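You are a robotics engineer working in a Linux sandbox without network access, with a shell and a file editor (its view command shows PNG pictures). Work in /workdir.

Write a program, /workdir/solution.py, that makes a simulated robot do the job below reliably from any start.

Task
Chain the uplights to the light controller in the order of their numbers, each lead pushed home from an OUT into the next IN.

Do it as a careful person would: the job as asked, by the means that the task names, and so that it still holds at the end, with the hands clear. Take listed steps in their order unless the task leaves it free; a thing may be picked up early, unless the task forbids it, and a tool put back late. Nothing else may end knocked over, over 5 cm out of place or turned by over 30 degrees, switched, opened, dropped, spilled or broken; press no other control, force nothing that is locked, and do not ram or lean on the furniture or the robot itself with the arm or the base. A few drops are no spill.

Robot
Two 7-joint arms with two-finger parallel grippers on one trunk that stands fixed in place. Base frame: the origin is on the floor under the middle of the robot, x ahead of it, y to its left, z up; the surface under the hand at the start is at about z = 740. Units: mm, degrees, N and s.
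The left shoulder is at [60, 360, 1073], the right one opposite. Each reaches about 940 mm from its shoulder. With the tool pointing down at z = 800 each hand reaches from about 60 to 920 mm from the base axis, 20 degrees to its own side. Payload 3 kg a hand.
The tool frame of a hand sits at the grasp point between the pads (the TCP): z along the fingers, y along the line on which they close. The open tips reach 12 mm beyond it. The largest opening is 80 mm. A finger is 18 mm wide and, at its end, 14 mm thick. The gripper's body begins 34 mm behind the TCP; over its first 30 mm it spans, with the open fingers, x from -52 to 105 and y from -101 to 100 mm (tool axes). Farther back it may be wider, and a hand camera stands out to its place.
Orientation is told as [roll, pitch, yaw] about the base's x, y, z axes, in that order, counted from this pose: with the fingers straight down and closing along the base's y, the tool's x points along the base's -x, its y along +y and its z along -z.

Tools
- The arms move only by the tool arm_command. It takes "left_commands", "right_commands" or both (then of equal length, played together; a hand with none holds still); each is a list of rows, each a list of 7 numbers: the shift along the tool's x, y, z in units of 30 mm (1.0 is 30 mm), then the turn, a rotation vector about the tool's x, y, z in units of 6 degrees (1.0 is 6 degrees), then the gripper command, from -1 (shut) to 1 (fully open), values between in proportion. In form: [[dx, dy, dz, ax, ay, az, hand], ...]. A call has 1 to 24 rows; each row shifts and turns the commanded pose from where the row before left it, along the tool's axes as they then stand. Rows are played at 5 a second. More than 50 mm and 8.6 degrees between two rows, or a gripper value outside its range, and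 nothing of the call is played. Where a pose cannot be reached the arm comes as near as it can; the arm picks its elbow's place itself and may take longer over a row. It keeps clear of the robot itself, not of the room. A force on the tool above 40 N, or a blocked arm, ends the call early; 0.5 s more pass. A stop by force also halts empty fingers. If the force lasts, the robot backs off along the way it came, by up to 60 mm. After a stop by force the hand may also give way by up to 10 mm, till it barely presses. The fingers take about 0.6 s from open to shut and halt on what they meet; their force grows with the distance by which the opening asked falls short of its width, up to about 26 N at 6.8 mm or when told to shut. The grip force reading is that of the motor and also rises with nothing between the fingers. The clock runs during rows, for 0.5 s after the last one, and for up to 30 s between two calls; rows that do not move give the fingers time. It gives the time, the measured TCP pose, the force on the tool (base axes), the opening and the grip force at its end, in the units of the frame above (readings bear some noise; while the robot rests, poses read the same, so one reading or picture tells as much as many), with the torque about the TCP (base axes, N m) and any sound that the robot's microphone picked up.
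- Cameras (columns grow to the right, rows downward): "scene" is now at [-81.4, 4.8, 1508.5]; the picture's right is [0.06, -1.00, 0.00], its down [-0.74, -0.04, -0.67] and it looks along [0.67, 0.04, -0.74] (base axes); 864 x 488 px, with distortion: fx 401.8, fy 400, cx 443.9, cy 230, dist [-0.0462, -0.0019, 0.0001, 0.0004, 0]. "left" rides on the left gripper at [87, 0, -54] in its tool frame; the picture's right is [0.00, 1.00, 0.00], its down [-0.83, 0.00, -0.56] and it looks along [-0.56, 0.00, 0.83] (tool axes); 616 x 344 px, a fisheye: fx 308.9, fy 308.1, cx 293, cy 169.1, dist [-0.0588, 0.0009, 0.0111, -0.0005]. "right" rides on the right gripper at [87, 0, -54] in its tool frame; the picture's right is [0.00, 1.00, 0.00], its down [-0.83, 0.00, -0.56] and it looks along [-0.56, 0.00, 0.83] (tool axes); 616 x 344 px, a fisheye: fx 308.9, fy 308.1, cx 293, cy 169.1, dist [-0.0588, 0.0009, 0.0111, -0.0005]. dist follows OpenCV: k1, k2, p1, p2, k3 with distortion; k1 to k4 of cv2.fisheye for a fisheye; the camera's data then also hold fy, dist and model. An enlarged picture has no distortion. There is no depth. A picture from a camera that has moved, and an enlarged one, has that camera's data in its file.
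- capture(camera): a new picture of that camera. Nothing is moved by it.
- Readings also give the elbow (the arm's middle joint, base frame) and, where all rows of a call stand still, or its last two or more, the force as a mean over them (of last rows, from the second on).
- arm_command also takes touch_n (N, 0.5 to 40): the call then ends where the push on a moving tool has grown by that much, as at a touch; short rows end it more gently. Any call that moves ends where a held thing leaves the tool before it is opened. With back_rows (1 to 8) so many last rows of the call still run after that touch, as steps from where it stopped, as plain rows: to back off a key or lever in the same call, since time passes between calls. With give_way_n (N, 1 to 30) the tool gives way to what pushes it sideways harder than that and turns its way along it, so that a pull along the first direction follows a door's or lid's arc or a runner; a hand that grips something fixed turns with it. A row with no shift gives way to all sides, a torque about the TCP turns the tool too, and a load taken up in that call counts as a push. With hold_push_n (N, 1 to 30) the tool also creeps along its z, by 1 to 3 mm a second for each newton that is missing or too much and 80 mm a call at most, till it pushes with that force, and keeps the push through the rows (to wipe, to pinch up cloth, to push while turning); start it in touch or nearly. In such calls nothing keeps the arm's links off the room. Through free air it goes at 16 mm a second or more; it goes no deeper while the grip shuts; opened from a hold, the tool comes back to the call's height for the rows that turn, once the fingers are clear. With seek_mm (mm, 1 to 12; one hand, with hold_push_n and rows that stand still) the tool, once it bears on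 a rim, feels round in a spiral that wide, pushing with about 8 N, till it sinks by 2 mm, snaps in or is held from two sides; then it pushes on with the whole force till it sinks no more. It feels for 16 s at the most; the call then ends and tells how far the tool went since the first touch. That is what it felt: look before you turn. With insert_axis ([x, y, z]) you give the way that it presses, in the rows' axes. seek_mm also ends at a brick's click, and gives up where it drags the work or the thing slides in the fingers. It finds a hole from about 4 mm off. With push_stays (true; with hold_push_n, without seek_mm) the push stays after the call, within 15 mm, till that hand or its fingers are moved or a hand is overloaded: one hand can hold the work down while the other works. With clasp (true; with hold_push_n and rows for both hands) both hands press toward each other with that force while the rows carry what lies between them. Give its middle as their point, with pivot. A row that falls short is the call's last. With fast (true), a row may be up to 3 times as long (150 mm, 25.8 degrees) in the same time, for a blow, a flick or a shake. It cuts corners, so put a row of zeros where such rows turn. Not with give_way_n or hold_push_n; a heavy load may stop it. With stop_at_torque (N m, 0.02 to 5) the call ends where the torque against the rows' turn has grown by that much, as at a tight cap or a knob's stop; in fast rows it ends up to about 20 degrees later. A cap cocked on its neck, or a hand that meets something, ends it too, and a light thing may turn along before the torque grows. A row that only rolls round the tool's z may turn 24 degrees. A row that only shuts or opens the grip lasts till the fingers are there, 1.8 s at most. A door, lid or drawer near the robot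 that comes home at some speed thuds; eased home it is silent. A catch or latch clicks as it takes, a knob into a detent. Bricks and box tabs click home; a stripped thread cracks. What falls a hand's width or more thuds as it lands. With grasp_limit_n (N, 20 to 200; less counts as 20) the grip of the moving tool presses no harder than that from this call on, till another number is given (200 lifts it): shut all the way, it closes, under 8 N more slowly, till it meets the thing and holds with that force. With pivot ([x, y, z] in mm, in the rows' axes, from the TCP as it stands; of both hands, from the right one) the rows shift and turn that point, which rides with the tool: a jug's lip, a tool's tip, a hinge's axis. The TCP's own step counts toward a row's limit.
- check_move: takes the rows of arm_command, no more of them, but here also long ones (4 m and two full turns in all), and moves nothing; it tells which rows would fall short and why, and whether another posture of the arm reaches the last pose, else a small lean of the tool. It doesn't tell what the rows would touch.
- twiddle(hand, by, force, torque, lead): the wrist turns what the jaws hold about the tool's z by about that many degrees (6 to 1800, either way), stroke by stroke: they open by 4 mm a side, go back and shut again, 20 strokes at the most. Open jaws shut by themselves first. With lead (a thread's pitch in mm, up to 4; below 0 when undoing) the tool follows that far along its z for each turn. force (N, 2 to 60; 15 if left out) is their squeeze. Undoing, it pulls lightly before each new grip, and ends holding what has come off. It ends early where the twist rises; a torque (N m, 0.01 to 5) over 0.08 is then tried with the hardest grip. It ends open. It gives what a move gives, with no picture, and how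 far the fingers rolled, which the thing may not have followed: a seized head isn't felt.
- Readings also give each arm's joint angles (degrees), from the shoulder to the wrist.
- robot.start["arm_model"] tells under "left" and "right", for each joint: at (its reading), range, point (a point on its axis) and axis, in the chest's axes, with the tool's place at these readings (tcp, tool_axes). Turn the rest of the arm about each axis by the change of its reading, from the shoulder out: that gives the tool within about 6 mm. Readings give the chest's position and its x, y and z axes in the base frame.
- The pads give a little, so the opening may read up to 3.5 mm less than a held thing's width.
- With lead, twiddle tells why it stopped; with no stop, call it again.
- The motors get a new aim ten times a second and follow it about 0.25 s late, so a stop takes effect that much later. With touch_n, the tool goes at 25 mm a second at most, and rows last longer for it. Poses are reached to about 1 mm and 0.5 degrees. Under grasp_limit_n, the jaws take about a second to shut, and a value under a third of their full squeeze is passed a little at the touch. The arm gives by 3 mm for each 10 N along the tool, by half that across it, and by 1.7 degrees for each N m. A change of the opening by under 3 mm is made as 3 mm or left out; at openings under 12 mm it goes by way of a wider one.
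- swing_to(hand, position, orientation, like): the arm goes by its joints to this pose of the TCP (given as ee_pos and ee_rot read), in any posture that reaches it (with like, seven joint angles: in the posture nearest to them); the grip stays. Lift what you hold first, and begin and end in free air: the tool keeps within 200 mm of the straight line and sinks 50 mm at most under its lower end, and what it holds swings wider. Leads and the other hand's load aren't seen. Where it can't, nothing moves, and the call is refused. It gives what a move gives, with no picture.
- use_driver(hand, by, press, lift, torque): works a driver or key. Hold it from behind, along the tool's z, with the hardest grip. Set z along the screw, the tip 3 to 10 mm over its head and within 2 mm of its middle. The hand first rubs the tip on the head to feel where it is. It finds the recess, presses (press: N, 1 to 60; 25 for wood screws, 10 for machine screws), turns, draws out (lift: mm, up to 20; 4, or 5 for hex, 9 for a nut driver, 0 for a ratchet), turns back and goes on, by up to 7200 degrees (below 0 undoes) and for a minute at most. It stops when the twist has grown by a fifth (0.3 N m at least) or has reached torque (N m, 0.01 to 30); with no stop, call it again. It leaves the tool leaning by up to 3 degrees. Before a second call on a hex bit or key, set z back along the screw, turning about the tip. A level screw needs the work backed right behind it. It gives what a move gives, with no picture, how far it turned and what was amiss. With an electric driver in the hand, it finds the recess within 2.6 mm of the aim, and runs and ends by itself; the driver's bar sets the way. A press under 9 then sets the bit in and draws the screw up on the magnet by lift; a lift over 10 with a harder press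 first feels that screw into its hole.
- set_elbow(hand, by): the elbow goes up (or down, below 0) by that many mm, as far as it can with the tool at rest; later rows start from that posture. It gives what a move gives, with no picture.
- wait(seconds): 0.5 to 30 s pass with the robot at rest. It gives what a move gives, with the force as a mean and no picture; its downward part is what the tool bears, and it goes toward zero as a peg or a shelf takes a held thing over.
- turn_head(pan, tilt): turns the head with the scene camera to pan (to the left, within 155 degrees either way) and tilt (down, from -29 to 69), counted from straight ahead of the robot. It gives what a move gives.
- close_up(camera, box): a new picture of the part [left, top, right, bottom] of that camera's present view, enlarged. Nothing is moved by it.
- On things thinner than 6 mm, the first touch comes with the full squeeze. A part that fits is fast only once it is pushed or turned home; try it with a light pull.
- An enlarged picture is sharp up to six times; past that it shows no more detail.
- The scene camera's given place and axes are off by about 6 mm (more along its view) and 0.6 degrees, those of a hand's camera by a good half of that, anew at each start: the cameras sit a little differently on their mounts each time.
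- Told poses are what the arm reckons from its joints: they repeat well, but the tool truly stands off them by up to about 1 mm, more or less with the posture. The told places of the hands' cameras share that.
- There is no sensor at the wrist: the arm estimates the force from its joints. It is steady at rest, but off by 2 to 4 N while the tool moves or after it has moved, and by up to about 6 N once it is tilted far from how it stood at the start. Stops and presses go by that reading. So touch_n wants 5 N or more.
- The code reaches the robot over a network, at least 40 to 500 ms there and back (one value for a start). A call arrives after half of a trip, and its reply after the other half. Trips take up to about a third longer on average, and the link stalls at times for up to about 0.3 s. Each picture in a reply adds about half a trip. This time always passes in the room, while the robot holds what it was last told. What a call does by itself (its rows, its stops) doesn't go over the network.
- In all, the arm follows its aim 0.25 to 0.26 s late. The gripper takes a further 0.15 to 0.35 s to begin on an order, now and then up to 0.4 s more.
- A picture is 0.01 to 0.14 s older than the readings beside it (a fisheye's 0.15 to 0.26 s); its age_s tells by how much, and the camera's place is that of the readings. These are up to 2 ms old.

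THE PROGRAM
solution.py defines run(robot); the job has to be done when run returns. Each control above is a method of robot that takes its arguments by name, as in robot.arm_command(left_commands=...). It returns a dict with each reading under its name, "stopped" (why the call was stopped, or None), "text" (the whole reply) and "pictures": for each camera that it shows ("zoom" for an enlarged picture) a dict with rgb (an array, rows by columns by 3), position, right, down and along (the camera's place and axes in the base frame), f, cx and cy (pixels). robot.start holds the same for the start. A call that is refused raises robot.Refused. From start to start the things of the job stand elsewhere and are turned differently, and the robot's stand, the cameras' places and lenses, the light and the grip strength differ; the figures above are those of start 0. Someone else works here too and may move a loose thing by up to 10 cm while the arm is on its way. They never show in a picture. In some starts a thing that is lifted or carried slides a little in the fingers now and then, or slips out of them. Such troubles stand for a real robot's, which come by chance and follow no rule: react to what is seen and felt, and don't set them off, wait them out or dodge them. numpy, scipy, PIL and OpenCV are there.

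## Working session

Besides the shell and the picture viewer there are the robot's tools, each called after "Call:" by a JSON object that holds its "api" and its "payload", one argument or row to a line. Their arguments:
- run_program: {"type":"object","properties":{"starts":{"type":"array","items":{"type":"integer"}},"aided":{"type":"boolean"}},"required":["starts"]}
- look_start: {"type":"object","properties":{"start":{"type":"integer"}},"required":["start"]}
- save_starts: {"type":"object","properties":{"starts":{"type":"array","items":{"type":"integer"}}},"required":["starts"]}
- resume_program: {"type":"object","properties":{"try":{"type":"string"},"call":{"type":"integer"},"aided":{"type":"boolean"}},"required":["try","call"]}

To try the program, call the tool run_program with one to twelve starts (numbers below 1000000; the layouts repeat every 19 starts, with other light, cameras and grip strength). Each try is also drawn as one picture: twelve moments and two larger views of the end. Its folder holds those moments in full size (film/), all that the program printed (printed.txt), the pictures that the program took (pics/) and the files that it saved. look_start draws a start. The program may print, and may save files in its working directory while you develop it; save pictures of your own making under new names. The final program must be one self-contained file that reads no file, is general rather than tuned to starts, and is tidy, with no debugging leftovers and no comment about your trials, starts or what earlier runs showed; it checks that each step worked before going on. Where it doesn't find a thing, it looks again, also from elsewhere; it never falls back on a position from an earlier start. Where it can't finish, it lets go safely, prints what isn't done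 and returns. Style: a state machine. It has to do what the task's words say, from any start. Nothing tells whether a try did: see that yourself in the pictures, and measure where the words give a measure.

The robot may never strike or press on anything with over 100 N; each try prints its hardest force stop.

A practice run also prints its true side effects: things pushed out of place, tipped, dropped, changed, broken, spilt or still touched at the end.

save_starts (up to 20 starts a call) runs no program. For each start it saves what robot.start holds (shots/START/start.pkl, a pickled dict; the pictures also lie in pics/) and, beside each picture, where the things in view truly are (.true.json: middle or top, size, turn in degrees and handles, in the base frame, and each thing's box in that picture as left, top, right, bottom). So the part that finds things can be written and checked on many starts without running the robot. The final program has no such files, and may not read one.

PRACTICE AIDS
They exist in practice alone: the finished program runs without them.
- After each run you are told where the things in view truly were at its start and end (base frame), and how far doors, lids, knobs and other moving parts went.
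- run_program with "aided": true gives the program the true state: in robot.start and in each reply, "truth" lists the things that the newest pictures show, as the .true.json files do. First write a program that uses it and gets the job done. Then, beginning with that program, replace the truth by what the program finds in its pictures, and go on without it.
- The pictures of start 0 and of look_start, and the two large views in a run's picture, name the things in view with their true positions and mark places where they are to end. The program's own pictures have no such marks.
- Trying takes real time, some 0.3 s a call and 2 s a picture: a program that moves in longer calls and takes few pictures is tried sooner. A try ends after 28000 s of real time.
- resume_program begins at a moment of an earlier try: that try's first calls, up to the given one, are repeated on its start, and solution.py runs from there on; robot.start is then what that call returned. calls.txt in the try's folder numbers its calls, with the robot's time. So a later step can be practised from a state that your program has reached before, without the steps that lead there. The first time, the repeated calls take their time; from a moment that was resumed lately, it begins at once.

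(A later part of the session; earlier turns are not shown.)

```bash
cd /workdir; cat src/p6_job.py; cat dev/wrap.py; cat dev/build.sh
```

```text
# ---------------------------------------------------------------- the job

HEAD_DIRECTIONS = [(0.0, 45.0), (14.0, 51.0), (-14.0, 51.0), (0.0, 38.0)]
MOST_SETBACKS, MOST_SHIFTS = 14, 14
NEAREST_TO_FACE = 24.7


class Errand:
    """What is to be done with one plug: pushed into a socket or, when shifting, laid where that can be done.

    The anchors are points that the plug's cord has to reach."""

    def __init__(self, bench, plug, socket, anchors, shifting):
        self.bench, self.plug, self.socket, self.anchors, self.shifting = bench, plug, socket, anchors, shifting
        self.arms = self.arm = self.postures = self.grasp = self.lifting = self.place = None
        self.hold = self.unloaded = None
        self.roll, self.twist, self.misses, self.inside = 0.0, 0.0, 0, False

    @property
    def device(self):
        return self.bench.devices[self.socket[0]]

    @property
    def seat(self):
        return self.bench.seat(self.socket)

    @property
    def thickness(self):
        return self.grasp.thickness if self.grasp else 2 * BARREL_RADIUS

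    @property
    def depth(self):
        """How far the held plug's pin is in the socket."""
        return PIN + float((self.hold.plug(self.arm.pose).front - self.seat.front) @ self.seat.axis)

    @property
    def room_ahead(self):
        """How much farther the hand may go before its body comes too near the device's face."""
        return float((self.seat.front - self.arm.pose[0]) @ self.seat.axis) - NEAREST_TO_FACE

    def inserted(self, depth, twist=0.0):
        """The hand's pose that has the pin so deep in the socket. The socket levels the plug as it enters."""
        along = np.interp(depth, (4.0, 12.0), (PIN, GRIP_POINT))
        return self.hold.pose(self.seat.at(depth - PIN), self.seat.yaw, self.roll + twist, along)

    def aiming(self, hold):
        """The pose from which the hand's camera sees the socket, and the plug against a plain face."""
        number, port = self.socket
        across, height = (np.sign(PORTS["uplight"][port]) * 45.0, 112.0) if number else (25.0, 72.0)
        poses = [hold.pose(self.device.world([-back, across, height]), self.device.yaw) for back in (85.0, 105.0, 130.0, 160.0)]
        return next((pose for pose in poses if clearance(pose, 15.0, self.bench.obstacles, hold) > 15.0), poses[-1])

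    def choose_roll(self):
        own = (self.device, self.bench.plugged.get(self.socket))
        others = [thing for thing in self.bench.obstacles if thing not in own]
        self.roll, self.twist = roll_and_twist(self.hold or proper_hold(None), self.seat, others)

    def ease(self, arm, *places):
        """How much reach the arm has to spare in holding the plug properly at these places."""
        return min(arm.spare_reach(proper_hold(None).pose(place.front, place.yaw)) for place in places)

    def pushing(self):
        """The poses that the hand passes from above the table to where the plug is home."""
        hold = proper_hold(None)
        return [self.aiming(hold)] + [hold.pose(self.seat.front, self.seat.yaw, self.roll + side * self.twist) for side in (-1, 1)]

    def choose_arm(self, arms):
        """Chooses the arm and its posture. If neither arm can do it all, the plug has to be shifted first."""
        self.arms, choices = arms, []
        self.choose_roll()
        pose = proper_hold(None).pose(self.plug.front, self.plug.yaw)
        taking = [] if self.socket in self.bench.plugged else [at_height(pose, ABOVE_ALL), pose, at_height(pose, CARRY_HEIGHT)]
        for arm in sorted(arms, key=lambda arm: -self.ease(arm, self.plug, self.seat)):
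            if not self.shifting and self.ease(arm, self.plug, self.seat) > SPARE_REACH:
                path = [arm.overview(self.plug)] + taking + self.pushing()
                choices.append((*arm.linkage.best_postures(path, arm.angles), arm))
                if choices[-1][0] > GOOD_ROOM:
                    break
        room, self.postures, self.arm = max(choices, key=lambda choice: choice[0], default=(-99.0, None, None))
        if room < 0.0:
            self.shifting, self.arm = True, max(arms, key=lambda arm: self.ease(arm, self.plug))
            self.postures = self.arm.linkage.best_postures([self.arm.overview(self.plug)] * 2, self.arm.angles)[1]

    def choose_grasp(self, cord, clutter, failed):
        """Chooses the grasp, the way to lift the plug, and where to lay it if it isn't pushed in."""
        obstacles = self.bench.obstacles
        self.grasp = best_grasp(proper_grasps(self.plug), self.arm, obstacles, clutter, failed)
        if self.grasp is None:
            self.shifting = True
            self.grasp = best_grasp(shifting_grasps(self.plug, cord), self.arm, obstacles, clutter, failed)
        if self.grasp is None:
            raise Setback("the %s plug can't be taken" % self.plug.colour)
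        pose, hold, shedding = self.grasp.pose, self.grasp.hold, self.grasp.shedding(clutter)
        if shedding and path_clearance([pose] + shedding, self.thickness, obstacles) > 4.0:
            self.lifting = shedding + [at_height((shedding[-1][0], pose[1]), CARRY_HEIGHT)]
        else:
            self.lifting = way_up(pose, CARRY_HEIGHT, self.thickness, obstacles, hold)
        self.place = self.grasp.pose_at(free_spot(self.bench, self.plug, self.anchors, self.fits) if self.shifting else self.plug)

    def fits(self, spot):
        """Whether the plug can be laid at a spot, and be taken from there to its socket."""
        pose, obstacles = self.grasp.pose_at(spot), self.bench.obstacles
        return (self.arm.reaches(pose) and max(self.ease(arm, spot, self.seat) for arm in self.arms) > 2 * SPARE_REACH
                and all(clearance(shifted(near, 10.0 * UP), 30.0, obstacles) > 20.0 for near in (pose, proper_grasps(spot)[0].pose)))

    def way(self):
        """The poses that the hand will pass once the grasp is chosen."""
        end = [at_height(self.place, CARRY_HEIGHT), self.place] if self.shifting else self.pushing()
        return [at_height(self.grasp.pose, ABOVE_ALL), self.grasp.pose] + self.lifting + end


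class Job:
    """A state machine: each state is a method that returns the next one."""

    def __init__(self, robot):
        self.line = Line(robot)
        self.head = Head(self.line)
        self.arms = [Arm(self.line, name) for name in HANDS]
        self.bench, self.errand, self.calibrated = None, None, False
        self.snapped, self.pushed, self.failed = set(), [], []
        self.setbacks, self.shifts = 0, 0

    def run(self):
        state = self.survey
        while state:
            try:
                state = state()
            except (Setback, self.line.robot.Refused) as trouble:
                print("Setback in %s: %s" % (state.__name__, trouble))
                state = self.recover if self.setbacks < 2 * MOST_SETBACKS else self.report

    def is_home(self, socket):
        """Home is a plug that sits close and was heard to snap, or that went no farther at a second push."""
        if socket not in self.bench.plugged:
            return False
        gap = self.bench.gap(socket)
        return gap < 5.0 if socket in self.snapped else gap < 2.5 and self.pushed.count(socket) > 1

    def survey(self):
        """Takes the arms out of the way and sees how things stand."""
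        for arm in self.arms:
            arm.park()
        if self.setbacks > MOST_SETBACKS:
            return self.report
        self.bench = Bench(self.head, HEAD_DIRECTIONS[self.setbacks % len(HEAD_DIRECTIONS)], self.bench and self.bench.area)
        self.arms[HANDS.index("right")].keep_off(self.bench.wall)
        return self.plan if self.calibrated else self.calibrate

    def calibrate(self):
        """Each hand looks at an uplight from several sides, which tells how all cameras sit."""
        seen, measured = [], []
        for arm in self.arms:
            device = max(self.bench.devices[1:], key=lambda device: SIDE[arm.name] * device.origin[1])
            views = []
            for yaw, rise in np.array(((-15.0, 55.0), (40.0, 55.0), (40.0, 32.0), (-15.0, 32.0))) * [SIDE[arm.name], 1.0]:
                target = device.world([30.0, 0.0, 110.0])
                sight = turn(UP, device.yaw / 2 + yaw) @ turn([0, 1, 0], rise)[:, 0]
                arm.travel(looking(target - 270.0 * sight, device.yaw / 2 + yaw, 90.0 - rise - CAMERA_LEAN))
                views.append(arm.look(corners(target, 75.0 if views else 110.0)))
                if len(views) == 1:
                    found = find_devices(views[0], "uplight", *[(at - 110.0, at + 110.0) for at in device.middle[:2]], 1)
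                    if not found:
                        raise Setback("the %s hand doesn't see %s" % (arm.name, device))
                    seen.append(device)
                    device = locate_device(views[0], found[0], 6.0, True)[0]
            mount, device, share = calibrate_hand(views, device)
            if share < 0.6:
                raise Setback("the %s camera's pictures don't agree" % arm.name)
            arm.mount = mount
            measured.append(device)
            arm.park()
        mount, share = calibrate_head(self.bench.close, seen, measured)
        if share < 0.4:
            raise Setback("the scene camera doesn't agree with the hands")
        self.head.mount, self.calibrated = mount, True
        return self.survey

    def lead_for(self, link):
        """The colour of the lead that makes a link: the one that is begun, else the handiest."""
        bench = self.bench
        begun = [bench.plugged[socket].colour for socket in link if socket in bench.plugged]
        if begun:
            return begun[0]
        links = [other for other in CHAIN if not any(socket in bench.plugged for socket in other)]
        colours = [colour for colour in HUES if len(bench.loose[colour]) == 2]
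        if len(colours) < len(links):
            raise Setback("not all plugs are in view")

        def cost(order):
            return sum((sum(plug.front[1] for plug in bench.loose[colour]) - sum(bench.seat(socket).front[1] for socket in other)) ** 2
                       for colour, other in zip(order, links))

        return min(itertools.permutations(colours, len(links)), key=cost)[links.index(link)]

    def plan(self):
        """Chooses the next socket, the plug for it and the arm."""
        bench = self.bench
        open_ends = [(link, socket) for link in CHAIN for socket in link if not self.is_home(socket)]
        if not open_ends or self.shifts > MOST_SHIFTS:
            return self.report
        link, socket = open_ends[0]
        if socket in bench.plugged:
            self.errand = Errand(bench, bench.plugged[socket], socket, [], False)
            self.errand.choose_arm(self.arms)
            return self.take_again
        partner = link[1 - link.index(socket)]
        side = np.sign(bench.seat(socket).front[1] - bench.seat(partner).front[1])
        plugs = sorted(bench.loose[self.lead_for(link)], key=lambda plug: -side * plug.front[1])
        if len(plugs) < 2 - (partner in bench.plugged):
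            raise Setback("a plug isn't in view")
        other = plugs[1] if len(plugs) == 2 else bench.plugged[partner]
        if len(plugs) == 2 and length(other.tail - bench.seat(socket).tail) > TETHER + 40.0:
            self.errand = Errand(bench, other, partner, [plugs[0].tail, bench.seat(socket).tail], True)
        else:
            self.errand = Errand(bench, plugs[0], socket, [other.tail], False)
        self.errand.choose_arm(self.arms)
        return self.inspect

    def inspect(self):
        """Looks at the plug from above and chooses how to take it."""
        errand, bench = self.errand, self.bench
        arm, colour, middle = errand.arm, errand.plug.colour, errand.plug.middle
        arm.swing(arm.overview(errand.plug), errand.postures)
        view = arm.look(corners(errand.plug.tail, [115.0, 115.0, 0.0]))
        ground = Ground(view, *[(at - 150.0, at + 150.0) for at in middle[:2]], bench.devices, 1.5)
        found = [plug for plug in ground.plugs(colour) if length(plug.middle - middle) < 30.0]
        if not found:
            raise Setback("the %s plug isn't where it was" % colour)
        errand.plug = fit_plug(view, found[0], (3.0, 3.0, 0.1, 0.1, 5.0), (3.0, 1.5))[0]
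        points = ground.points()
        cord = cord_from(errand.plug, points[colour])
        errand.choose_grasp(cord, others_among(points, errand.plug, cord), self.failed)
        arm.prepare(errand.way())
        return self.take

    def holds(self):
        return -3.0 < self.errand.arm.opening - self.errand.thickness < 1.2

    def close_on(self, pose, opening, name):
        """Brings the fingers down round a plug and shuts them."""
        arm = self.errand.arm
        near, top = way_up(pose, ABOVE_ALL, opening, self.bench.obstacles)
        arm.asked = opening
        arm.move(top, near)
        arm.settle(drawn_back(pose, 18.0))
        if arm.feel_to(pose, 4.0) > 3.0:
            raise Setback("the fingers met something above the %s plug" % name)
        arm.grip(0.0)
        if not self.holds():
            raise Setback("the fingers missed the %s plug" % name)

    def take(self):
        """Takes the plug and lifts it."""
        errand = self.errand
        arm, grasp = errand.arm, errand.grasp
        self.failed.append(grasp.pose)
        self.close_on(grasp.pose, grasp.opening, errand.plug.colour)
        errand.hold = grasp.hold
        arm.move(*errand.lifting, step=20.0)
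        if not self.holds():
            raise Setback("the %s plug slipped out" % errand.plug.colour)
        self.failed.pop()
        return self.lay_down if errand.shifting else self.aim

    def lay_down(self):
        """Lays the plug where it can be taken well, or back where it was."""
        errand, obstacles = self.errand, self.bench.obstacles
        arm, hold, errand.hold = errand.arm, errand.hold, None
        self.shifts += 1
        near, top = way_up(errand.place, CARRY_HEIGHT, errand.thickness, obstacles, hold)
        arm.move(*route(arm.pose, top, errand.thickness, obstacles, hold), near, step=20.0)
        arm.feel_to(errand.place, 4.0)
        return self.let_go

    def aim(self):
        """Measures the socket and the plug in one picture, in front of the device's plain face."""
        errand, bench = self.errand, self.bench
        arm, device = errand.arm, errand.device
        arm.move(*route(arm.pose, errand.aiming(errand.hold), errand.thickness, bench.obstacles, errand.hold), step=20.0)
        expected = errand.hold.plug(arm.pose)
        view = arm.look(np.concatenate([corners(expected.middle, 20.0), corners(errand.seat.front, 25.0),
                                        device_edges(device, False)[:, 0]]))
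        if not self.holds():
            raise Setback("the %s plug slipped out" % errand.plug.colour)
        located, share = locate_device(view, device, 8.0, False)
        if share < 0.4:
            raise Setback("%s isn't where it was" % device)
        bench.devices[device.number] = located
        plug, share = fit_plug(view, expected, (2.0, 2.0, 2.0, 3.0, 0.5), (3.0, 1.5, 0.8), True)
        if share < 0.5 or abs(plug.axis[2]) > 0.17:
            raise Setback("the %s plug sits badly in the fingers" % plug.colour)
        errand.hold = Hold(plug, arm.pose)
        return self.enter

    def enter(self):
        """Brings the pin into the socket, up to where it begins to resist."""
        errand, arm = self.errand, self.errand.arm
        errand.choose_roll()
        back = min(errand.depth, -45.0)
        paths = [[arm.pose, shifted(errand.inserted(back - more), rise * UP), errand.inserted(-15.0)]
                 for more in (0.0, 30.0, 60.0) for rise in (25.0, 10.0)]
        path = clearest(paths, errand.thickness, self.bench.obstacles, errand.hold)
        arm.move(*path[1:], step=15.0)
        arm.settle(errand.inserted(-4.0))
        errand.unloaded = arm.read("ft_force")
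        self.line.sounds.clear()
        arm.follow([errand.inserted(depth) for depth in (4.0, 12.0, 14.0)], 2.0, touch_n=8.0)
        if errand.depth > 4.0:
            return self.push
        arm.move(*path[:0:-1], step=15.0)
        errand.misses += 1
        if errand.misses > 2:
            raise Setback("the pin misses the socket")
        return self.aim

    def push(self):
        """Feeds the plug in till it snaps, twisting it to and fro so that the device needn't take a hard push."""
        errand, arm = self.errand, self.errand.arm
        twists = errand.twist * np.array([0.0, 0.5, 1.0, 0.5, 0.0, -0.5, -1.0, -0.5, 0.0])
        sent, allowed = errand.depth, 10.0
        errand.inside = True
        self.pushed.append(errand.socket)
        while errand.room_ahead > 0.3 and allowed < 22.0:
            before = errand.depth
            force = float((errand.unloaded - arm.read("ft_force")) @ errand.seat.axis)
            feed = float(np.clip(1.0 + 0.35 * (allowed - force), 0.2, min(3.0, errand.room_ahead)))
            stopped = arm.trace([errand.inserted(sent + feed * i / 8, twist) for i, twist in enumerate(twists)])
            if self.line.heard("snap"):
                self.snapped.add(errand.socket)
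            if stopped or errand.socket in self.snapped:
                break
            sent += feed
            allowed += 1.0 if errand.depth - before < 0.5 else 0.0
        return self.let_go

    def take_again(self):
        """Takes hold of a plug that sticks in its socket but isn't home."""
        errand, arm = self.errand, self.errand.arm
        self.snapped.discard(errand.socket)
        if self.pushed.count(errand.socket) > 3:
            return self.report
        arm.swing(arm.overview(errand.plug), errand.postures)
        view = arm.look(np.concatenate([corners(errand.plug.middle, 35.0), device_edges(errand.device, False)[:, 0]]))
        located, share = locate_device(view, errand.device, 6.0, False)
        errand.plug = plug_in(view, located, errand.socket[1])
        if share < 0.4 or errand.plug is None:
            raise Setback("%s isn't where it was" % located)
        self.bench.devices[located.number] = located
        errand.hold, errand.inside = proper_hold(errand.plug.colour), True
        errand.choose_roll()
        pose = errand.hold.pose(errand.plug.front, located.yaw, errand.roll)
        self.close_on(pose, errand.thickness + 10.0, errand.plug.colour)
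        self.line.sounds.clear()
        errand.unloaded = arm.read("ft_force")
        return self.push

    def let_go(self):
        """Opens the fingers and takes the hand up and away."""
        arm, self.errand = self.errand.arm, None
        arm.grip(max(arm.opening, 2 * BARREL_RADIUS) + 9.0)
        if arm.pose[0][2] < ABOVE_ALL - 10.0:
            arm.follow(way_up(arm.pose, ABOVE_ALL, arm.opening, self.bench.obstacles), 20.0)
        return self.survey

    def recover(self):
        """After a setback: frees the hand, and looks at everything anew from another direction."""
        self.setbacks += 1
        errand = self.errand
        if errand is None:
            return self.survey
        return self.lay_down if errand.hold and not errand.inside and self.holds() else self.let_go

    def report(self):
        for link in CHAIN:
            for number, port in link:
                if self.bench is None or not self.is_home((number, port)):
                    print("Not done: no plug is home in the %s of %s." % (port, "uplight %d" % number if number else "the controller"))


def run(robot):
    Job(robot).run()


# ======== dev wrapper (logging only) ========
import pickle, time, traceback, builtins
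_log = open('log.txt', 'w'); _n = [0]; _calls = [0]; _truth = {}; _job = [None]; _quiet = [0]
def L(*a):
    _log.write(' '.join(np.array2string(x, precision=1, suppress_small=True, floatmode='fixed') if isinstance(x, np.ndarray) else '%.2f' % x if isinstance(x, (float, np.floating)) else str(x) for x in a) + '\n'); _log.flush()
def print(*a):
    L('PRINT', *a); builtins.print(*a)
def _near(name, p):
    c = [a for a in _truth.get('now', []) if a['name'] == name]
    if not c: return None
    return min(c, key=lambda a: np.linalg.norm(np.array(a['centre']) - p))
def _tdev(d):
    a = _near('uplight' if d.kind == 'uplight' else 'light controller', d.middle)
    if a is None or length((np.array(a['centre']) - d.middle)[:2]) > 60: return ''
    return 'err %s yaw %.1f' % (np.round((d.middle - a['centre'])[:2], 1), wrap(d.yaw - a['yaw'] - 90))
def _tplug(p):
    a = _near(p.colour + ' plug', p.at(-7))
    if a is None: return ''
    return 'err %s yaw %.1f tilt %s' % (np.round((p.at(-7) - a['centre']) @ p.frame, 1), wrap(p.yaw - a['yaw'] - 90), a.get('tilt'))
class _Robot:
    def __init__(s, r): s.r, s.start, s.Refused = r, r.start, r.Refused; _truth['now'] = r.start.get('truth', [])
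    def __getattr__(s, name):
        def call(**kw):
            _calls[0] += 1
            try: rep = getattr(s.r, name)(**kw)
            except s.Refused as e: L('   ! refused', name, e); raise
            if rep.get('truth'): _truth['now'] = rep['truth']
            if rep.get('stopped') or rep.get('heard'): L('   !', name, '#%d' % _calls[0], rep.get('stopped'), rep.get('heard'))
            return rep
        return call
_vi = View.__init__
def _view(s, picture, frame, mount):
    _vi(s, picture, frame, mount)
    if _job[0] and not any(picture is a.first_picture for a in _job[0].arms):
        _n[0] += 1; s.n = _n[0]
        pickle.dump(dict(picture=picture, frame=frame, mount=mount, truth=_truth.get('now')), open('v%d.pkl' % _n[0], 'wb'))
        cv2.imwrite('v%d.jpg' % _n[0], picture['rgb'][:, :, ::-1]); L('   view', _n[0])
View.__init__ = _view
def _wrap(name, tell):
    f = globals()[name]
    def g(*a, **k):
        r = f(*a, **k)
        if not _quiet[0]: L('  ', name, *tell(r, *a))
        return r
    globals()[name] = g
_wrap('locate_device', lambda r, v, d, *a: (r[0].kind, r[0].origin, r[0].yaw, 'share', r[1], 'moved', r[0].origin - d.origin, r[0].yaw - d.yaw, 'score', d.score, _tdev(r[0])))
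_wrap('calibrate_hand', lambda r, *a: (np.round(r[0], 2).tolist(), r[1].origin, r[1].yaw, r[2], _tdev(r[1])))
_wrap('calibrate_head', lambda r, *a: (np.round(r[0], 2).tolist(), r[1]))
_wrap('fit_plug', lambda r, v, p, *a: (r[0].front, r[0].yaw, 'share', r[1], 'moved', (r[0].front - p.front) @ p.frame, 'pitch', float(np.degrees(np.arcsin(r[0].axis[2]))), 'dyaw', r[0].yaw - p.yaw, _tplug(r[0]), '| prior', _tplug(p)))
_wrap('roll_and_twist', lambda r, h, s, o: (*r, 'clear', min(clearance(h.pose(s.front, s.yaw, r[0] + t), 14.4, o) for t in (-r[1], r[1]))))
_wrap('best_grasp', lambda r, g, a, o, c, f: (r.point, r.yaw, r.tilt, r.thickness, 'cost', r.cost, 'gap', r.gap(c), 'clear', clearance(r.pose, r.opening, o)) if r else (None, [(a.reaches(x.pose), round(x.gap(c)), round(clearance(x.pose, x.opening, o))) for x in g[:5]]))
_wrap('free_spot', lambda r, *a: (r.front, r.yaw))
_bi = Bench.__init__
def _bench(s, *a):
    _quiet[0] = 1
    try: _bi(s, *a)
    finally: _quiet[0] = 0
    L('   devices', *['%d:%s %.1f (%s)' % (d.number, np.round(d.origin[:2]).astype(int).tolist(), d.yaw, _tdev(d)) for d in s.devices])
    L('   edge', s.edge, 'wall', s.wall.y, 'plugged', [(k, p.colour, round(p.score, 2), round(s.gap(k), 1)) for k, p in s.plugged.items()])
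    for c in s.loose:
        for p in s.loose[c]: L('   loose', c, p.front, p.yaw, p.score, _tplug(p))
Bench.__init__ = _bench
_tr = Arm.trace
def _trace(s, poses, **o):
    r = _tr(s, poses, **o); j = _job[0]; e = j.errand
    if j.state in ('push', 'enter') and e.unloaded is not None and e.hold and e.depth > -8:
        seat = e.seat; p = e.hold.plug(s.pose)
        L('     #%d d' % _calls[0], e.depth, 'off', ((p.at(GRIP_POINT) - seat.front) @ seat.frame)[1:], 'F', (e.unloaded - s.read('ft_force')) @ seat.frame, *(('op', s.opening) if abs(s.opening - 13.8) > .25 else ()), _tplug(p), '|', _tdev(e.device))
    return r
Arm.trace = _trace
_bp = Linkage.best_postures
def _post(s, path, present):
    t = time.process_time(); r = _bp(s, path, present); L('   posture', 'L' if s.shoulder[1] > 0 else 'R', r[0], len(r[1]), 'cpu', time.process_time() - t); return r
Linkage.best_postures = _post
_sw = Arm.swing
def _swing(s, pose, angles):
    t = s.line.reading['clock']; _sw(s, pose, angles); L('   swing', s.name, pose[0], 'J', s.angles.round().astype(int).tolist(), 'off', [int(np.abs(s.angles - a).max()) for a in angles], 'dt', s.line.reading['clock'] - t)
Arm.swing = _swing
_cg = Errand.choose_grasp
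def _choose(s, *a):
    _cg(s, *a); L('   shifting', s.shifting, 'lifting', len(s.lifting), 'place', s.place[0])
Errand.choose_grasp = _choose
def _state(name):
    f = getattr(Job, name)
    def g(s):
        _job[0] = s; s.state = name; e = s.errand
        L('==', name, '#%d' % _calls[0], 't', float(s.line.reading['clock']), *((e.arm.name, e.socket, e.plug.colour, 'J', e.arm.angles.round().astype(int).tolist(), 'op', e.arm.opening) if e and e.arm else ()))
        if name == 'survey': pickle.dump(dict(mounts=[a.mount for a in s.arms], head=s.head.mount, snapped=s.snapped, pushed=s.pushed), open('state%d.pkl' % _calls[0], 'wb'))
        return f(s)
    g.__name__ = name; setattr(Job, name, g)
for _name in [k for k in ('survey calibrate plan inspect take lay_down aim enter push take_again let_go recover report withdraw pull_out relocate put_back fetch').split() if hasattr(Job, k)]: _state(_name)
def run(robot):
    t = time.time()
    try: Job(_Robot(robot)).run()
    except Exception: L(traceback.format_exc()); raise
    L('real', time.time() - t)
#!/bin/sh
cd /workdir; if [ "$1" = final ]; then cat src/p*.py > solution.py; else cat src/p*.py dev/wrap.py $1 > solution.py; fi; python3 -m py_compile solution.py && wc -l solution.py
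```

```bash
cd /workdir; cat src/p1_vision.py src/p2_fit.py; cat dev/w3.py; ls runs v dev
```

```text
"""Chain the uplights to the light controller with the three leads.

Units are mm, degrees and N. The frame of a device has its origin on the table under the middle of
its front face, x into the device and z up. A plug is told by the front of its barrel and by the
direction of its pin.
"""
import contextlib
import itertools

import cv2
import numpy as np
from scipy.ndimage import gaussian_filter1d, map_coordinates, minimum_filter1d
from scipy.optimize import least_squares
from scipy.spatial.distance import cdist
from scipy.spatial.transform import Rotation

TABLE = 740.0
UP = np.array([0.0, 0.0, 1.0])
HANDS = ("left", "right")
SIDE = {"left": 1.0, "right": -1.0}

# The things of the job.
SOCKET_HEIGHT = 50.0
SIZE = {"uplight": (125.0, 125.0, 159.0), "controller": (140.0, 170.0, 90.0)}
PORTS = {"uplight": {"IN": 31.0, "OUT": -31.0}, "controller": {"OUT": -44.8}}
LABEL_HEIGHT, LABEL_RADIUS = 120.7, 22.6
PIN, BARREL, BOOT, CORD = 30.0, 32.0, 12.0, 430.0
BARREL_RADIUS, BOOT_RADIUS, CORD_RADIUS, ROUNDING = 7.3, 4.5, 2.5, 0.6
HUES = {"red": 0.0, "yellow": 48.0, "blue": 222.0}


# ---------------------------------------------------------------- geometry

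def turn(axis, degrees):
    return Rotation.from_rotvec(np.radians(degrees) * np.asarray(axis, float)).as_matrix()


def heading(yaw):
    return np.array([np.cos(np.radians(yaw)), np.sin(np.radians(yaw)), 0.0])


def yaw_of(vector):
    return float(np.degrees(np.arctan2(vector[1], vector[0])))


def wrap(degrees):
    return (degrees + 180.0) % 360.0 - 180.0


def unit(vector):
    return vector / np.linalg.norm(vector, axis=-1, keepdims=True)


def length(vector):
    return float(np.linalg.norm(vector))


def corners(middle, half):
    return middle + np.array(list(itertools.product((-1.0, 1.0), repeat=3))) * half


# ---------------------------------------------------------------- pictures

def tint_of(rgb):
    """The colour cast of a picture's prevailing light grey."""
    pixels = rgb.reshape(-1, 3)[::7]
    high, low = pixels.max(axis=1), pixels.min(axis=1)
    grey = pixels[(high - low < 0.3 * high) & (high >= np.median(high))]
    return np.float32(np.median(grey / grey.mean(axis=1, keepdims=True), axis=0) if len(grey) > 50 else np.ones(3))


class View:
    """A picture with its camera. frame holds the axes of what carried the camera."""

    def __init__(self, picture, frame, mount):
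        self.picture, self.frame = picture, frame
        self.rgb = picture["rgb"].astype(np.float32)
        self.bright = cv2.GaussianBlur(self.rgb.mean(axis=2), (0, 0), 0.8)
        self.tint = tint_of(self.rgb)
        self.focal = np.array([picture["f"], picture.get("fy", picture["f"])])
        self.centre = np.array([picture["cx"], picture["cy"]])
        self.remount(mount)

    def remount(self, mount, shift=0.0):
        """Corrects the told camera by a shift and a turn in its carrier's axes."""
        axes = np.array([self.picture[key] for key in ("right", "down", "along")], float)
        self.eye = np.array(self.picture["position"], float) + self.frame @ mount[:3] + shift
        self.axes = axes @ turn(self.frame @ mount[3:], 1.0).T
        return self

    def project(self, points):
        local = (np.asarray(points, float) - self.eye) @ self.axes.T
        across = np.hypot(local[..., 0], local[..., 1]) + 1e-9
        model, k = self.picture.get("model"), self.picture.get("dist")
        if model == "fisheye":
            t = np.arctan2(across, local[..., 2])
            radius = t * np.polyval([k[3], k[2], k[1], k[0], 1.0], t * t)
        else:
            radius = across / np.maximum(local[..., 2], 1e-3)
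            if model == "radial":
                radius = radius * np.polyval([k[1], k[0], 1.0], np.minimum(radius, 1.6) ** 2)
        return local[..., :2] * (radius / across)[..., None] * self.focal + self.centre

    def shows(self, points, border=0.0):
        pixels, (height, width) = self.project(points), self.bright.shape
        return np.all((pixels >= border) & (pixels <= [width - 1 - border, height - 1 - border]), -1)

    def flat(self, points):
        """The colours at a grid of points, smoothed to the grid's pitch."""
        pixels = np.clip(self.project(points), -1e4, 1e4).astype(np.float32)
        row, column = pixels.shape[0] // 2, pixels.shape[1] // 2
        pitch = min(length(pixels[row, column + 1] - pixels[row, column]), 6.0)
        rgb = cv2.GaussianBlur(self.rgb, (0, 0), 0.4 * pitch) if pitch > 1.3 else self.rgb
        return cv2.remap(rgb, pixels[..., 0], pixels[..., 1], cv2.INTER_LINEAR,
                         borderMode=cv2.BORDER_REPLICATE)


def level_grid(x_range, y_range, z, pitch):
    x, y = np.meshgrid(np.arange(*x_range, pitch), np.arange(*y_range, pitch), indexing="ij")
    return np.stack([x, y, np.full_like(x, z, dtype=float)], axis=-1)


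def match(image, templates):
    """Normalised correlations with templates of one size, indexed by their middle; flat regions score nothing."""
    layers, size = cv2.split(image), templates[0].shape[1::-1]
    spread = np.maximum(sum(cv2.blur(layer * layer, size) - cv2.blur(layer, size) ** 2 for layer in layers), 0.0) + 30.0
    scores = []
    for template in templates:
        template = template - template.mean(axis=(0, 1))
        scores.append(sum(cv2.filter2D(layer, -1, part) for layer, part in zip(layers, cv2.split(template / length(template)))))
    return np.stack(scores) / np.sqrt(spread * size[0] * size[1])


def likeness(a, b):
    a, b = a - a.mean(), b - b.mean()
    return float((a * b).sum() / (length(a) * length(b) + 1e-6))


# ---------------------------------------------------------------- devices

class Device:
    def __init__(self, kind, origin, yaw, score=0.0):
        self.kind, self.origin, self.yaw, self.score = kind, np.array(origin, float), yaw, score
        self.number = 0

    def __str__(self):
        return "uplight %d" % self.number if self.kind == "uplight" else "the controller"

    @property
    def inward(self):
        return heading(self.yaw)

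    @property
    def middle(self):
        depth, _, height = SIZE[self.kind]
        return self.world([depth / 2, 0.0, height / 2])

    def world(self, points):
        return np.asarray(points, float) @ turn(UP, self.yaw).T + self.origin

    def socket(self, port):
        return self.world([0.0, PORTS[self.kind][port], SOCKET_HEIGHT])

    def moved(self, change):
        other = Device(self.kind, self.origin + change[:3], self.yaw + change[3], self.score)
        other.number = self.number
        return other

    def distance(self, points):
        """Distance of points from the case, below 0 inside it."""
        beyond = np.abs((points - self.middle) @ turn(UP, self.yaw)) - np.array(SIZE[self.kind]) / 2
        return np.linalg.norm(np.maximum(beyond, 0.0), axis=-1) + np.minimum(beyond.max(axis=-1), 0.0)

    def face(self, view, y_range, z_range, pitch):
        """The front face's brightness as one sees it from the front."""
        y, z = np.meshgrid(np.arange(*y_range, -pitch), np.arange(*z_range, -pitch))
        return view.flat(self.world(np.stack([0 * y, y, z], axis=-1))).max(axis=2), y, z


LEDS = [np.array([62.5, 0.0, 159.0]) + 30.9 * heading(angle) for angle in range(30, 360, 60)]
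BUTTONS = [(np.array([56.0, 29.7 * (2 - i), 90.0]), (11.3, 11.9), colour) for i, colour in enumerate(
    [(170, 45, 40), (45, 130, 65), (40, 75, 165), (210, 210, 205), (205, 150, 30)])]
DISPLAY = (np.array([107.5, 32.3, 90.0]), (18.1, 40.8), (35, 33, 35))


def top_template(kind, yaw, pitch):
    """What the top of a device looks like from above, round its middle."""
    reach = pitch * round((54.0 if kind == "uplight" else 62.0) / pitch)
    span = (-reach, reach + pitch / 2)
    local = level_grid(span, span, 0.0, pitch) @ turn(UP, yaw) + [SIZE[kind][0] / 2, 0.0, 0.0]
    if kind == "uplight":
        image = np.where(np.hypot(local[..., 0] - 62.5, local[..., 1]) < 53.0, 135.0, 45.0)
        for led in LEDS:
            image[np.linalg.norm((local - led)[..., :2], axis=-1) < 12.4] = 195.0
    else:
        image = np.full(local.shape, (128.0, 132.0, 143.0))
        for middle, half, colour in BUTTONS + [DISPLAY]:
            image[np.all(np.abs(local - middle)[..., :2] < half, axis=-1)] = colour
    return cv2.GaussianBlur(image.astype(np.float32), (0, 0), 0.8)


def face_score(view, uplight):
    """How much an uplight's front shows its rings and its label where they should be."""
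    image, y, z = uplight.face(view, (56.0, -57.0), (148.0, 30.0), 2.0)
    radius = np.hypot(y, z - LABEL_HEIGHT)
    template = np.where(radius < 13.0, 0.5, radius < LABEL_RADIUS)
    for offset in PORTS["uplight"].values():
        template += np.abs(np.hypot(y - offset, z - SOCKET_HEIGHT) - 11.0) < 1.3
    return likeness(image, cv2.GaussianBlur(template, (0, 0), 1.0))


def find_devices(view, kind, x_range=(480.0, 1100.0), y_range=(-680.0, 680.0), count=3):
    """Devices of one kind whose top the view shows, best first."""
    pitch, (depth, _, height) = 2.5, SIZE[kind]
    grid = level_grid(x_range, y_range, TABLE + height, pitch)
    image = view.flat(grid)
    image = image.mean(axis=2) if kind == "uplight" else image
    yaws = np.arange(-30.0, 30.0, 7.5) if kind == "uplight" else np.arange(-50.0, 51.0, 5.0)
    scores = match(image, [top_template(kind, yaw, pitch) for yaw in yaws])
    best = np.where(view.shows(grid, 5.0), scores.max(axis=0), -1.0)
    found = []
    for _ in range(count + 2):
        at = np.unravel_index(best.argmax(), best.shape)
        if best[at] < 0.45:
            break
        foot, yaw = grid[at] - height * UP, yaws[scores[:, at[0], at[1]].argmax()]
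        turns = np.arange(-60.0, 61.0, 2.0) if kind == "uplight" else [yaw]
        choices = [Device(kind, foot - depth / 2 * heading(angle), float(angle)) for angle in turns]
        for choice in choices:
            choice.score = min(best[at], face_score(view, choice)) if kind == "uplight" else best[at] - 0.25
        found += [device for device in [max(choices, key=lambda choice: choice.score)] if device.score > 0.35]
        best[np.linalg.norm(grid - grid[at], axis=-1) < 90.0] = -1.0
    return sorted(found, key=lambda device: -device.score)[:count]


DIGITS = {
    1: [[(-8, 8), (1, 13), (1, -13)], [(-8, -12.5), (9, -12.5)]],
    2: [[(-7.5, 7), (-5, 11.5), (0, 13), (5, 11.5), (7.5, 7), (5, 1.5), (-5, -6.5), (-8, -12.5), (8.5, -12.5)]],
    3: [[(-7.5, 8), (-4, 12), (1, 13), (6, 11), (7, 6), (4, 1.5), (-2, 0.5), (5, -1), (8, -6),
         (6, -11), (0, -13), (-5, -11.5), (-8, -7)]],
}


def digit_scores(view, device):
    """How much the label of an uplight looks like each number."""
    image, _, _ = device.face(view, (22.0, -22.5), (LABEL_HEIGHT + 24.0, LABEL_HEIGHT - 24.5), 1.0)
    scores = {}
    for number, strokes in DIGITS.items():
        drawn = np.full((4 * 35, 4 * 27), 255, np.uint8)
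        lines = [np.int32([(54 + 4 * x, 70 - 4 * z) for x, z in stroke]) for stroke in strokes]
        cv2.polylines(drawn, lines, False, 0, 20)
        template = cv2.GaussianBlur(cv2.resize(drawn, (27, 35), interpolation=cv2.INTER_AREA), (0, 0), 1.0)
        scores[number] = float(cv2.matchTemplate(image, np.float32(template), cv2.TM_CCOEFF_NORMED).max())
    return scores


# ---------------------------------------------------------------- plugs on the table

def colourfulness(rgb, colour):
    """From 0 to 1: how surely each pixel has a lead's colour. The picture is white-balanced."""
    hue, saturation, value = cv2.split(cv2.cvtColor(np.float32(rgb), cv2.COLOR_RGB2HSV))
    chroma = saturation * value / (value + 12.0)
    near = np.clip((26.0 - np.abs(wrap(hue - HUES[colour]))) / 8.0, 0.0, 1.0)
    return near * np.clip((chroma - 0.15) / 0.35, 0.0, 1.0)


class Plug:
    def __init__(self, colour, front, axis, score=0.0):
        self.colour, self.front, self.axis, self.score = colour, np.array(front, float), axis, score

    @property
    def yaw(self):
        return yaw_of(self.axis)

    @property
    def middle(self):
        return self.at(-BARREL / 2)

    @property
    def tail(self):
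        return self.at(-BARREL - BOOT)

    @property
    def frame(self):
        across = unit(np.cross(UP, self.axis))
        return np.stack([self.axis, across, np.cross(self.axis, across)], axis=1)

    def at(self, along):
        return self.front + np.multiply.outer(along, self.axis)

    def moved(self, change):
        """Shifted along, across and up, then pitched and turned about the rear of its barrel."""
        axis = self.frame @ turn([0.0, -change[3], change[4]], 1.0)[:, 0]
        return Plug(self.colour, self.at(-BARREL) + self.frame @ change[:3] + BARREL * axis, axis, self.score)

    def distance(self, points):
        """Distance of points from the barrel and the boot."""
        along = np.clip((points - self.front) @ self.axis, BARREL_RADIUS - BARREL - BOOT, 0.0)
        return np.linalg.norm(points - self.at(along), axis=-1) - BARREL_RADIUS


def barrel_filter(yaw, pitch):
    """Weights that answer to a barrel with bare table beside and before it."""
    span = (-pitch * round(30.0 / pitch), pitch * (round(30.0 / pitch) + 0.5))
    along, across, _ = np.abs(np.moveaxis(level_grid(span, span, 0.0, pitch) @ turn(UP, yaw), -1, 0))
    core = (along < 15.0) & (across < 6.5)
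    flank = (along < 15.0) & (across > 10.0) & (across < 16.0)
    ends = (along > 20.0) & (along < 26.0) & (across < 8.0)
    return np.float32(core / core.sum() - 0.7 * flank / flank.sum() - 0.5 * ends / ends.sum())


class Ground:
    """A part of the table as one view shows it, laid flat at the height of a lying plug's axis."""

    def __init__(self, view, x_range, y_range, devices, pitch):
        self.eye, self.pitch = view.eye, pitch
        self.grid = level_grid(x_range, y_range, TABLE + BARREL_RADIUS, pitch)
        image, seen = view.flat(self.grid) / view.tint, np.uint8(view.shows(self.grid))
        for device in devices:
            case = device.world(corners(0.0, 0.5) * SIZE[device.kind] + np.array(SIZE[device.kind]) * [0.5, 0.0, 0.5])
            cells = self.cells(self.lowered(case, TABLE + BARREL_RADIUS))
            cv2.fillConvexPoly(seen, cv2.convexHull(np.int32(np.clip(cells[:, ::-1], -1e4, 1e4))), 0)
        self.shade = image.max(axis=2) / np.median(image.max(axis=2))
        self.colours = {colour: colourfulness(image, colour) * seen for colour in HUES}

    def cells(self, points):
        return (points - self.grid[0, 0])[:, :2] / self.pitch

    def lowered(self, points, height):
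        """Where the lines of sight through the points reach a height."""
        return self.eye + (points - self.eye) * (self.eye[2] - height) / np.maximum(self.eye[2] - points[:, 2:], 10.0)

    def points(self):
        """Where on the table each lead's colour shows."""
        return {colour: self.lowered(self.grid[layer > 0.4], TABLE + CORD_RADIUS) for colour, layer in self.colours.items()}

    def plugs(self, colour):
        """The plugs of one colour, best first."""
        layer, found = self.colours[colour], []
        thick = np.argwhere(cv2.blur(layer, (round(12.0 / self.pitch),) * 2) > 0.45)
        if len(thick) == 0:
            return found
        low, high = np.maximum(thick.min(axis=0) - round(32.0 / self.pitch), 0), thick.max(axis=0) + round(32.0 / self.pitch)
        grid, part = (array[low[0]:high[0], low[1]:high[1]] for array in (self.grid, layer))
        yaws = np.arange(0.0, 180.0, 7.5)
        scores = np.stack([cv2.filter2D(part, -1, barrel_filter(yaw, self.pitch)) for yaw in yaws])
        best = scores.max(axis=0)
        while best.max() > 0.5 and len(found) < 4:
            at = np.unravel_index(best.argmax(), best.shape)
            middle, axis = grid[at], heading(yaws[scores[:, at[0], at[1]].argmax()])

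            def mean(image, stretch):
                return float(map_coordinates(image, self.cells(middle + np.outer(stretch, axis)).T, order=1, mode="nearest").mean())

            boot, cord = np.arange(20.0, 27.0), np.arange(31.0, 44.0)
            forward = mean(self.shade, boot) - mean(self.shade, -boot) + mean(layer, -cord) - mean(layer, cord)
            axis = axis if forward > 0 else -axis
            found.append(Plug(colour, middle + BARREL / 2 * axis, axis, float(best[at])))
            along, across = np.abs((grid - middle) @ axis), np.abs((grid - middle) @ np.cross(UP, axis))
            best[(np.hypot(along, across) < 14.0) | (across + 0.2 * along < 11.0)] = -1.0
        return found


# ---------------------------------------------------------------- fitting models to edges
# Edges are an array of (point, tangent, direction of the brighter side).

def circle_edges(middle, u, v, radius, outward, count=28):
    angles = np.linspace(0.0, 2 * np.pi, count, endpoint=False)
    radial = np.outer(np.cos(angles), u) + np.outer(np.sin(angles), v)
    return np.stack([middle + radius * radial, np.cross(np.cross(u, v), radial), outward * radial], axis=1)


def line_edges(start, end, brighter, count=7):
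    points = np.linspace(start, end, count)
    return np.stack(np.broadcast_arrays(points, unit(points[-1] - points[0]), brighter), axis=1)


def rectangle_edges(middle, half):
    x, y = np.eye(3)[:2] * np.array(half)[:, None]
    return np.concatenate([line_edges(middle + a - 0.7 * b, middle + a + 0.7 * b, unit(a))
                           for a, b in ((x, y), (-x, y), (y, x), (-y, x))])


def own_edges(kind):
    """The edges on the front and on the top of a device, in its own frame."""
    x, y, z = np.eye(3)
    sockets = [np.array([0.0, offset, SOCKET_HEIGHT]) for offset in PORTS[kind].values()]
    if kind == "controller":
        return (circle_edges(sockets[0], y, z, 11.9, 1.0, 56),
                np.concatenate([rectangle_edges(middle, half) for middle, half, _ in BUTTONS + [DISPLAY]]))
    rings = [circle_edges(socket, y, z, *ring) for socket in sockets for ring in ((12.1, -1.0), (10.0, 1.0))]
    return (np.concatenate(rings + [circle_edges(LABEL_HEIGHT * z, y, z, LABEL_RADIUS, -1.0)]),
            np.concatenate([circle_edges(led, x, y, 12.4, -1.0, 20) for led in LEDS]))


OWN_EDGES = {kind: own_edges(kind) for kind in SIZE}


def placed(edges, origin, frame):
    edges = edges @ frame.T
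    edges[:, 0] += origin
    return edges


def device_edges(device, with_top):
    front, top = OWN_EDGES[device.kind]
    return placed(np.concatenate([front, top]) if with_top else front, device.origin, turn(UP, device.yaw))


def sample(image, pixels):
    return map_coordinates(image, [pixels[..., 1], pixels[..., 0]], order=1, mode="nearest")


def find_edges(view, image, edges, reach, contrast):
    """Where, within reach of each edge, the image steps up: the pixels, their normals, which are sure."""
    points = edges[:, 0]
    pixels = view.project(points)
    normals = unit((view.project(points + 0.1 * edges[:, 1]) - pixels)[:, ::-1] * [1.0, -1.0] + 1e-12)
    normals *= np.sign(((view.project(points + 0.1 * edges[:, 2]) - pixels) * normals).sum(axis=1))[:, None]
    span = np.maximum(reach * view.focal[0] / np.linalg.norm(points - view.eye, axis=1), 2.5)
    offsets = span[:, None] * np.linspace(-1.0, 1.0, 41)
    slope = gaussian_filter1d(sample(image, pixels[:, None] + offsets[..., None] * normals[:, None]), 1.5, order=1)
    steepest = slope.argmax(axis=1)
    each, inner = np.arange(len(points)), np.clip(steepest, 1, 39)
    before, peak, after = (slope[each, inner + i] for i in (-1, 0, 1))
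    between = np.clip(0.5 * (before - after) / (before - 2 * peak + after - 1e-9), -1.0, 1.0)
    pixels = pixels + (offsets[each, inner] + between * span / 20.0)[:, None] * normals
    step = sample(image, pixels + 2.0 * normals) - sample(image, pixels - 2.0 * normals)
    return pixels, normals, (steepest == inner) & (step > contrast) & view.shows(points, 4.0)


def fit_edges(model, slack, reaches, contrast, tolerance=1.0):
    """The change that lays a model on its pictures, and which edges then agree with them.

    model(change) gives a (view, image, edges) for each picture; slack is how far each entry of the
    change is expected to go; tolerance is in pixels."""
    change = np.zeros(len(slack))
    for reach in reaches:
        pixels, normals, sure = map(np.concatenate, zip(*[find_edges(*part, reach, contrast) for part in model(change)]))

        def misses(trial):
            drawn = np.concatenate([view.project(edges[:, 0]) for view, _, edges in model(trial)])
            return ((drawn - pixels) * normals).sum(axis=1) / tolerance

        def cost(trial):
            miss = misses(trial)[sure]
            return np.concatenate([np.sign(miss) * np.sqrt(np.log1p(miss * miss)), trial / slack])

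        change = least_squares(cost, change, x_scale=slack, max_nfev=12).x
    return change, sure & (np.abs(misses(change)) < 1.5)


def locate_device(view, device, reach, from_above):
    """The device as it lies best on the edges near its supposed place, and the share that agree.

    A view from the front tells little about its turn, which is then kept nearly as it is."""
    shifts = level_grid((-reach, reach + 0.1), (-reach, reach + 0.1), 0.0, 1.0).reshape(-1, 1, 3)
    best = (-np.inf, device)
    for yaw in (0.0, -4.0, 4.0) if from_above else (0.0,):
        edges = device_edges(device.moved([0.0, 0.0, 0.0, yaw]), from_above)[::2]
        bright, dark = (sample(view.bright, view.project(shifts + edges[:, 0] + side * edges[:, 2])) for side in (1, -1))
        scores = np.clip(bright - dark, -10.0, 40.0).mean(axis=1)
        if scores.max() > best[0]:
            best = (scores.max(), device.moved([*shifts[scores.argmax(), 0], yaw]))
    rough, slack = best[1], np.array([3.0, 3.0, 0.2, 3.0] if from_above else [3.0, 3.0, 1.0, 0.15])
    change, agree = fit_edges(lambda change: [(view, view.bright, device_edges(rough.moved(change), from_above))],
                              slack, (2.5, 1.5, 1.0), 12.0)
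    return rough.moved(change), float(agree.mean())


def calibrate_hand(views, device):
    """A hand camera's error on its mount, the pose of the device that it saw, and the share that agree."""
    def model(change):
        edges = device_edges(device.moved(change[6:10]), True)
        return [(view.remount(change[:6], shift), view.bright, edges)
                for view, shift in zip(views, change[10:].reshape(-1, 3))]

    slack = np.array([3.0] * 3 + [0.35] * 3 + [5.0, 5.0, 0.3, 3.0] + [0.4] * 3 * len(views))
    change, agree = fit_edges(model, slack, (5.0, 3.0, 1.5, 1.0), 12.0)
    return change[:6], device.moved(change[6:10]), float(agree.mean())


def calibrate_head(view, seen, measured):
    """The scene camera's error, from devices as its view had them and as the hands measured them."""
    slack = np.array([6.0, 6.0, 12.0, 0.6, 0.6, 0.6])
    pixels = view.project(np.concatenate([device_edges(device, True)[::8, 0] for device in seen]))
    edges = np.concatenate([device_edges(device, True) for device in measured])
    points = np.concatenate([device_edges(device, True)[::8, 0] for device in measured])
    rough = least_squares(lambda mount: np.append(view.remount(mount).project(points) - pixels, mount / slack),
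                          np.zeros(6), x_scale=slack).x
    change, agree = fit_edges(lambda change: [(view.remount(rough + change), view.bright, edges)],
                              slack / 2, (3.0, 1.5), 12.0, 0.6)
    return rough + change, float(agree.mean())


def barrel_edges(plug, eye):
    """The outline of a plug's barrel and of the foot of its boot, seen from eye, in the plug's frame."""
    x, y, z = np.eye(3)
    eye = (eye - plug.front) @ plug.frame
    middle, parts = -BARREL / 2 * x, []
    for cap in (x, -x):
        rim = circle_edges(middle + (BARREL / 2 - ROUNDING) * cap, y, z, BARREL_RADIUS - ROUNDING, 1.0, 48)
        sight = unit(eye - rim[:, 0])
        on_side, on_cap = (sight * rim[:, 2]).sum(axis=1, keepdims=True), sight @ cap[:, None]
        outward = unit(np.abs(on_cap) * rim[:, 2] + np.abs(on_side) * cap)
        rim[:, 0], rim[:, 2] = rim[:, 0] + ROUNDING * outward, -outward
        parts.append(rim[(on_side * np.sign(on_cap))[:, 0] < 0.0])
    toward = unit(eye * [0.0, 1.0, 1.0])
    if abs(unit(eye - middle)[0]) < 0.9:
        parts += [line_edges(BARREL_RADIUS * side - 2.0 * x, BARREL_RADIUS * side - (BARREL - 2.0) * x, -side, 16)
                  for side in (np.cross(toward, x), np.cross(x, toward))]
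    else:
        foot = circle_edges(-BARREL * x, y, z, BOOT_RADIUS, 1.0, 36)
        parts.append(foot[foot[:, 2] @ toward > -0.2])
    return np.concatenate(parts)


def fit_plug(view, plug, slack, reaches, between_fingers=False):
    """The plug as it lies best on its barrel's outline, and the share of the outline that agrees.

    slack holds the shifts along, across and up, then pitch and yaw."""
    hue = np.cos(np.radians(HUES[plug.colour] - np.array([0.0, 120.0, 240.0])))
    image = np.maximum(cv2.GaussianBlur(view.rgb, (0, 0), 1.0) / view.tint @ hue, 0.0)
    edges = barrel_edges(plug, view.eye)
    if between_fingers:
        edges = edges[np.abs(edges[:, 0, 1]) < BARREL_RADIUS - 1.2]

    def model(change):
        moved = plug.moved(change)
        return [(view, image, placed(edges, moved.front, moved.frame))]

    change, agree = fit_edges(model, np.array(slack), reaches, 12.0, 1.5)
    return plug.moved(change), float(agree.mean())
import pickle,glob,sys
for f in sorted(glob.glob('src/p[1-5]*.py')): exec(open(f).read())
LAY=pickle.load(open('dev/layouts.pkl','rb')); ims=[]
for i in map(int,sys.argv[1:]):
    S=pickle.load(open('shots/%d/start.pkl'%i,'rb')); v=View(S['pictures']['scene'],np.eye(3),np.zeros(6))
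    D=[Device(*t) for t in LAY[i][0]]
    if len(D)<4: D+=[Device('uplight',D[1].origin-[0,155*k,0],0) for k in (1,2)]
    m=D[2].origin; p=1.9; x0,y0=m[0]-370,m[1]-480
    g=level_grid((x0,x0+480),(y0,y0+1000),744.,p)[::-1,::-1]
    a=np.uint8(np.clip(v.flat(g)/v.tint*1.15,0,255))[:,:,::-1].copy()
    px=lambda P:np.int32([(a.shape[1]-1-(q[1]-y0)/p,a.shape[0]-1-(q[0]-x0)/p) for q in P])
    C,U2,U1,U3=D
    for (d,e),col in(((C,U1),(0,0,255)),((U1,U2),(255,0,0))):
        A=d.socket('OUT')-44*d.inward; B=e.socket('IN')-44*e.inward; t=np.linspace(0,1,40)[:,None]
        for k in range(20,400,4):
            c=(1-t)**3*A+3*(1-t)**2*t*(A-k*d.inward)+3*(1-t)*t*t*(B-k*e.inward)+t**3*B
            if np.linalg.norm(np.diff(c,axis=0),axis=1).sum()>425: break
        for q in px(c): cv2.circle(a,tuple(map(int,q)),1,col,-1)
    cv2.putText(a,str(i),(4,16),0,.6,(0,255,0),2); ims.append(a)
while len(ims)%3: ims.append(0*ims[0])
cv2.imwrite('v/a.png',np.vstack([np.hstack(ims[i:i+3]) for i in range(0,len(ims),3)]))
dev:
base.py
build.sh
e1.py
e10.py
e2.py
e3.py
e4.py
e5.py
e6.py
e7.py
e8.py
e9.py
e9h.py
k1.py
k2.py
k3.py
k4.py
lay.py
layouts.pkl
lg.sh
m1.py
m2.py
m3.py
m4.py
mont.py
mv.py
o1.py
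o2.py
o3.py
o4.py
t1.py
t2.py
t3.py
t4.py
t5.py
t6.py
t7.py
w1.py
w2.py
w3.py
wrap.py
x.py

runs:
002_start0
003_start0
004_start0
005_start0
006_start0
007_start0
008_start0
009_start0
010_start0
011_start1
011_start5
012_start1
012_start5
013_start0
014_start0
015_start0
016_start0
017_start0
018_start0
018_start3
018_start9
019_start0
019_start6
020_start4
020_start6

v:
a.png
b.png
k3.txt
m0.png
m12.png
m18.png
m6.png
prof
s0.png
s1.png
s10.png
s11.png
s12.png
s13.png
s14.png
s15.png
s16.png
s17.png
s18.png
s2.png
s3.png
s4.png
s5.png
s6.png
s7.png
s8.png
s9.png
w14.png
w18.png
w20.png
w25.png
w26.png
w27.png
w28.png
w29.png
```

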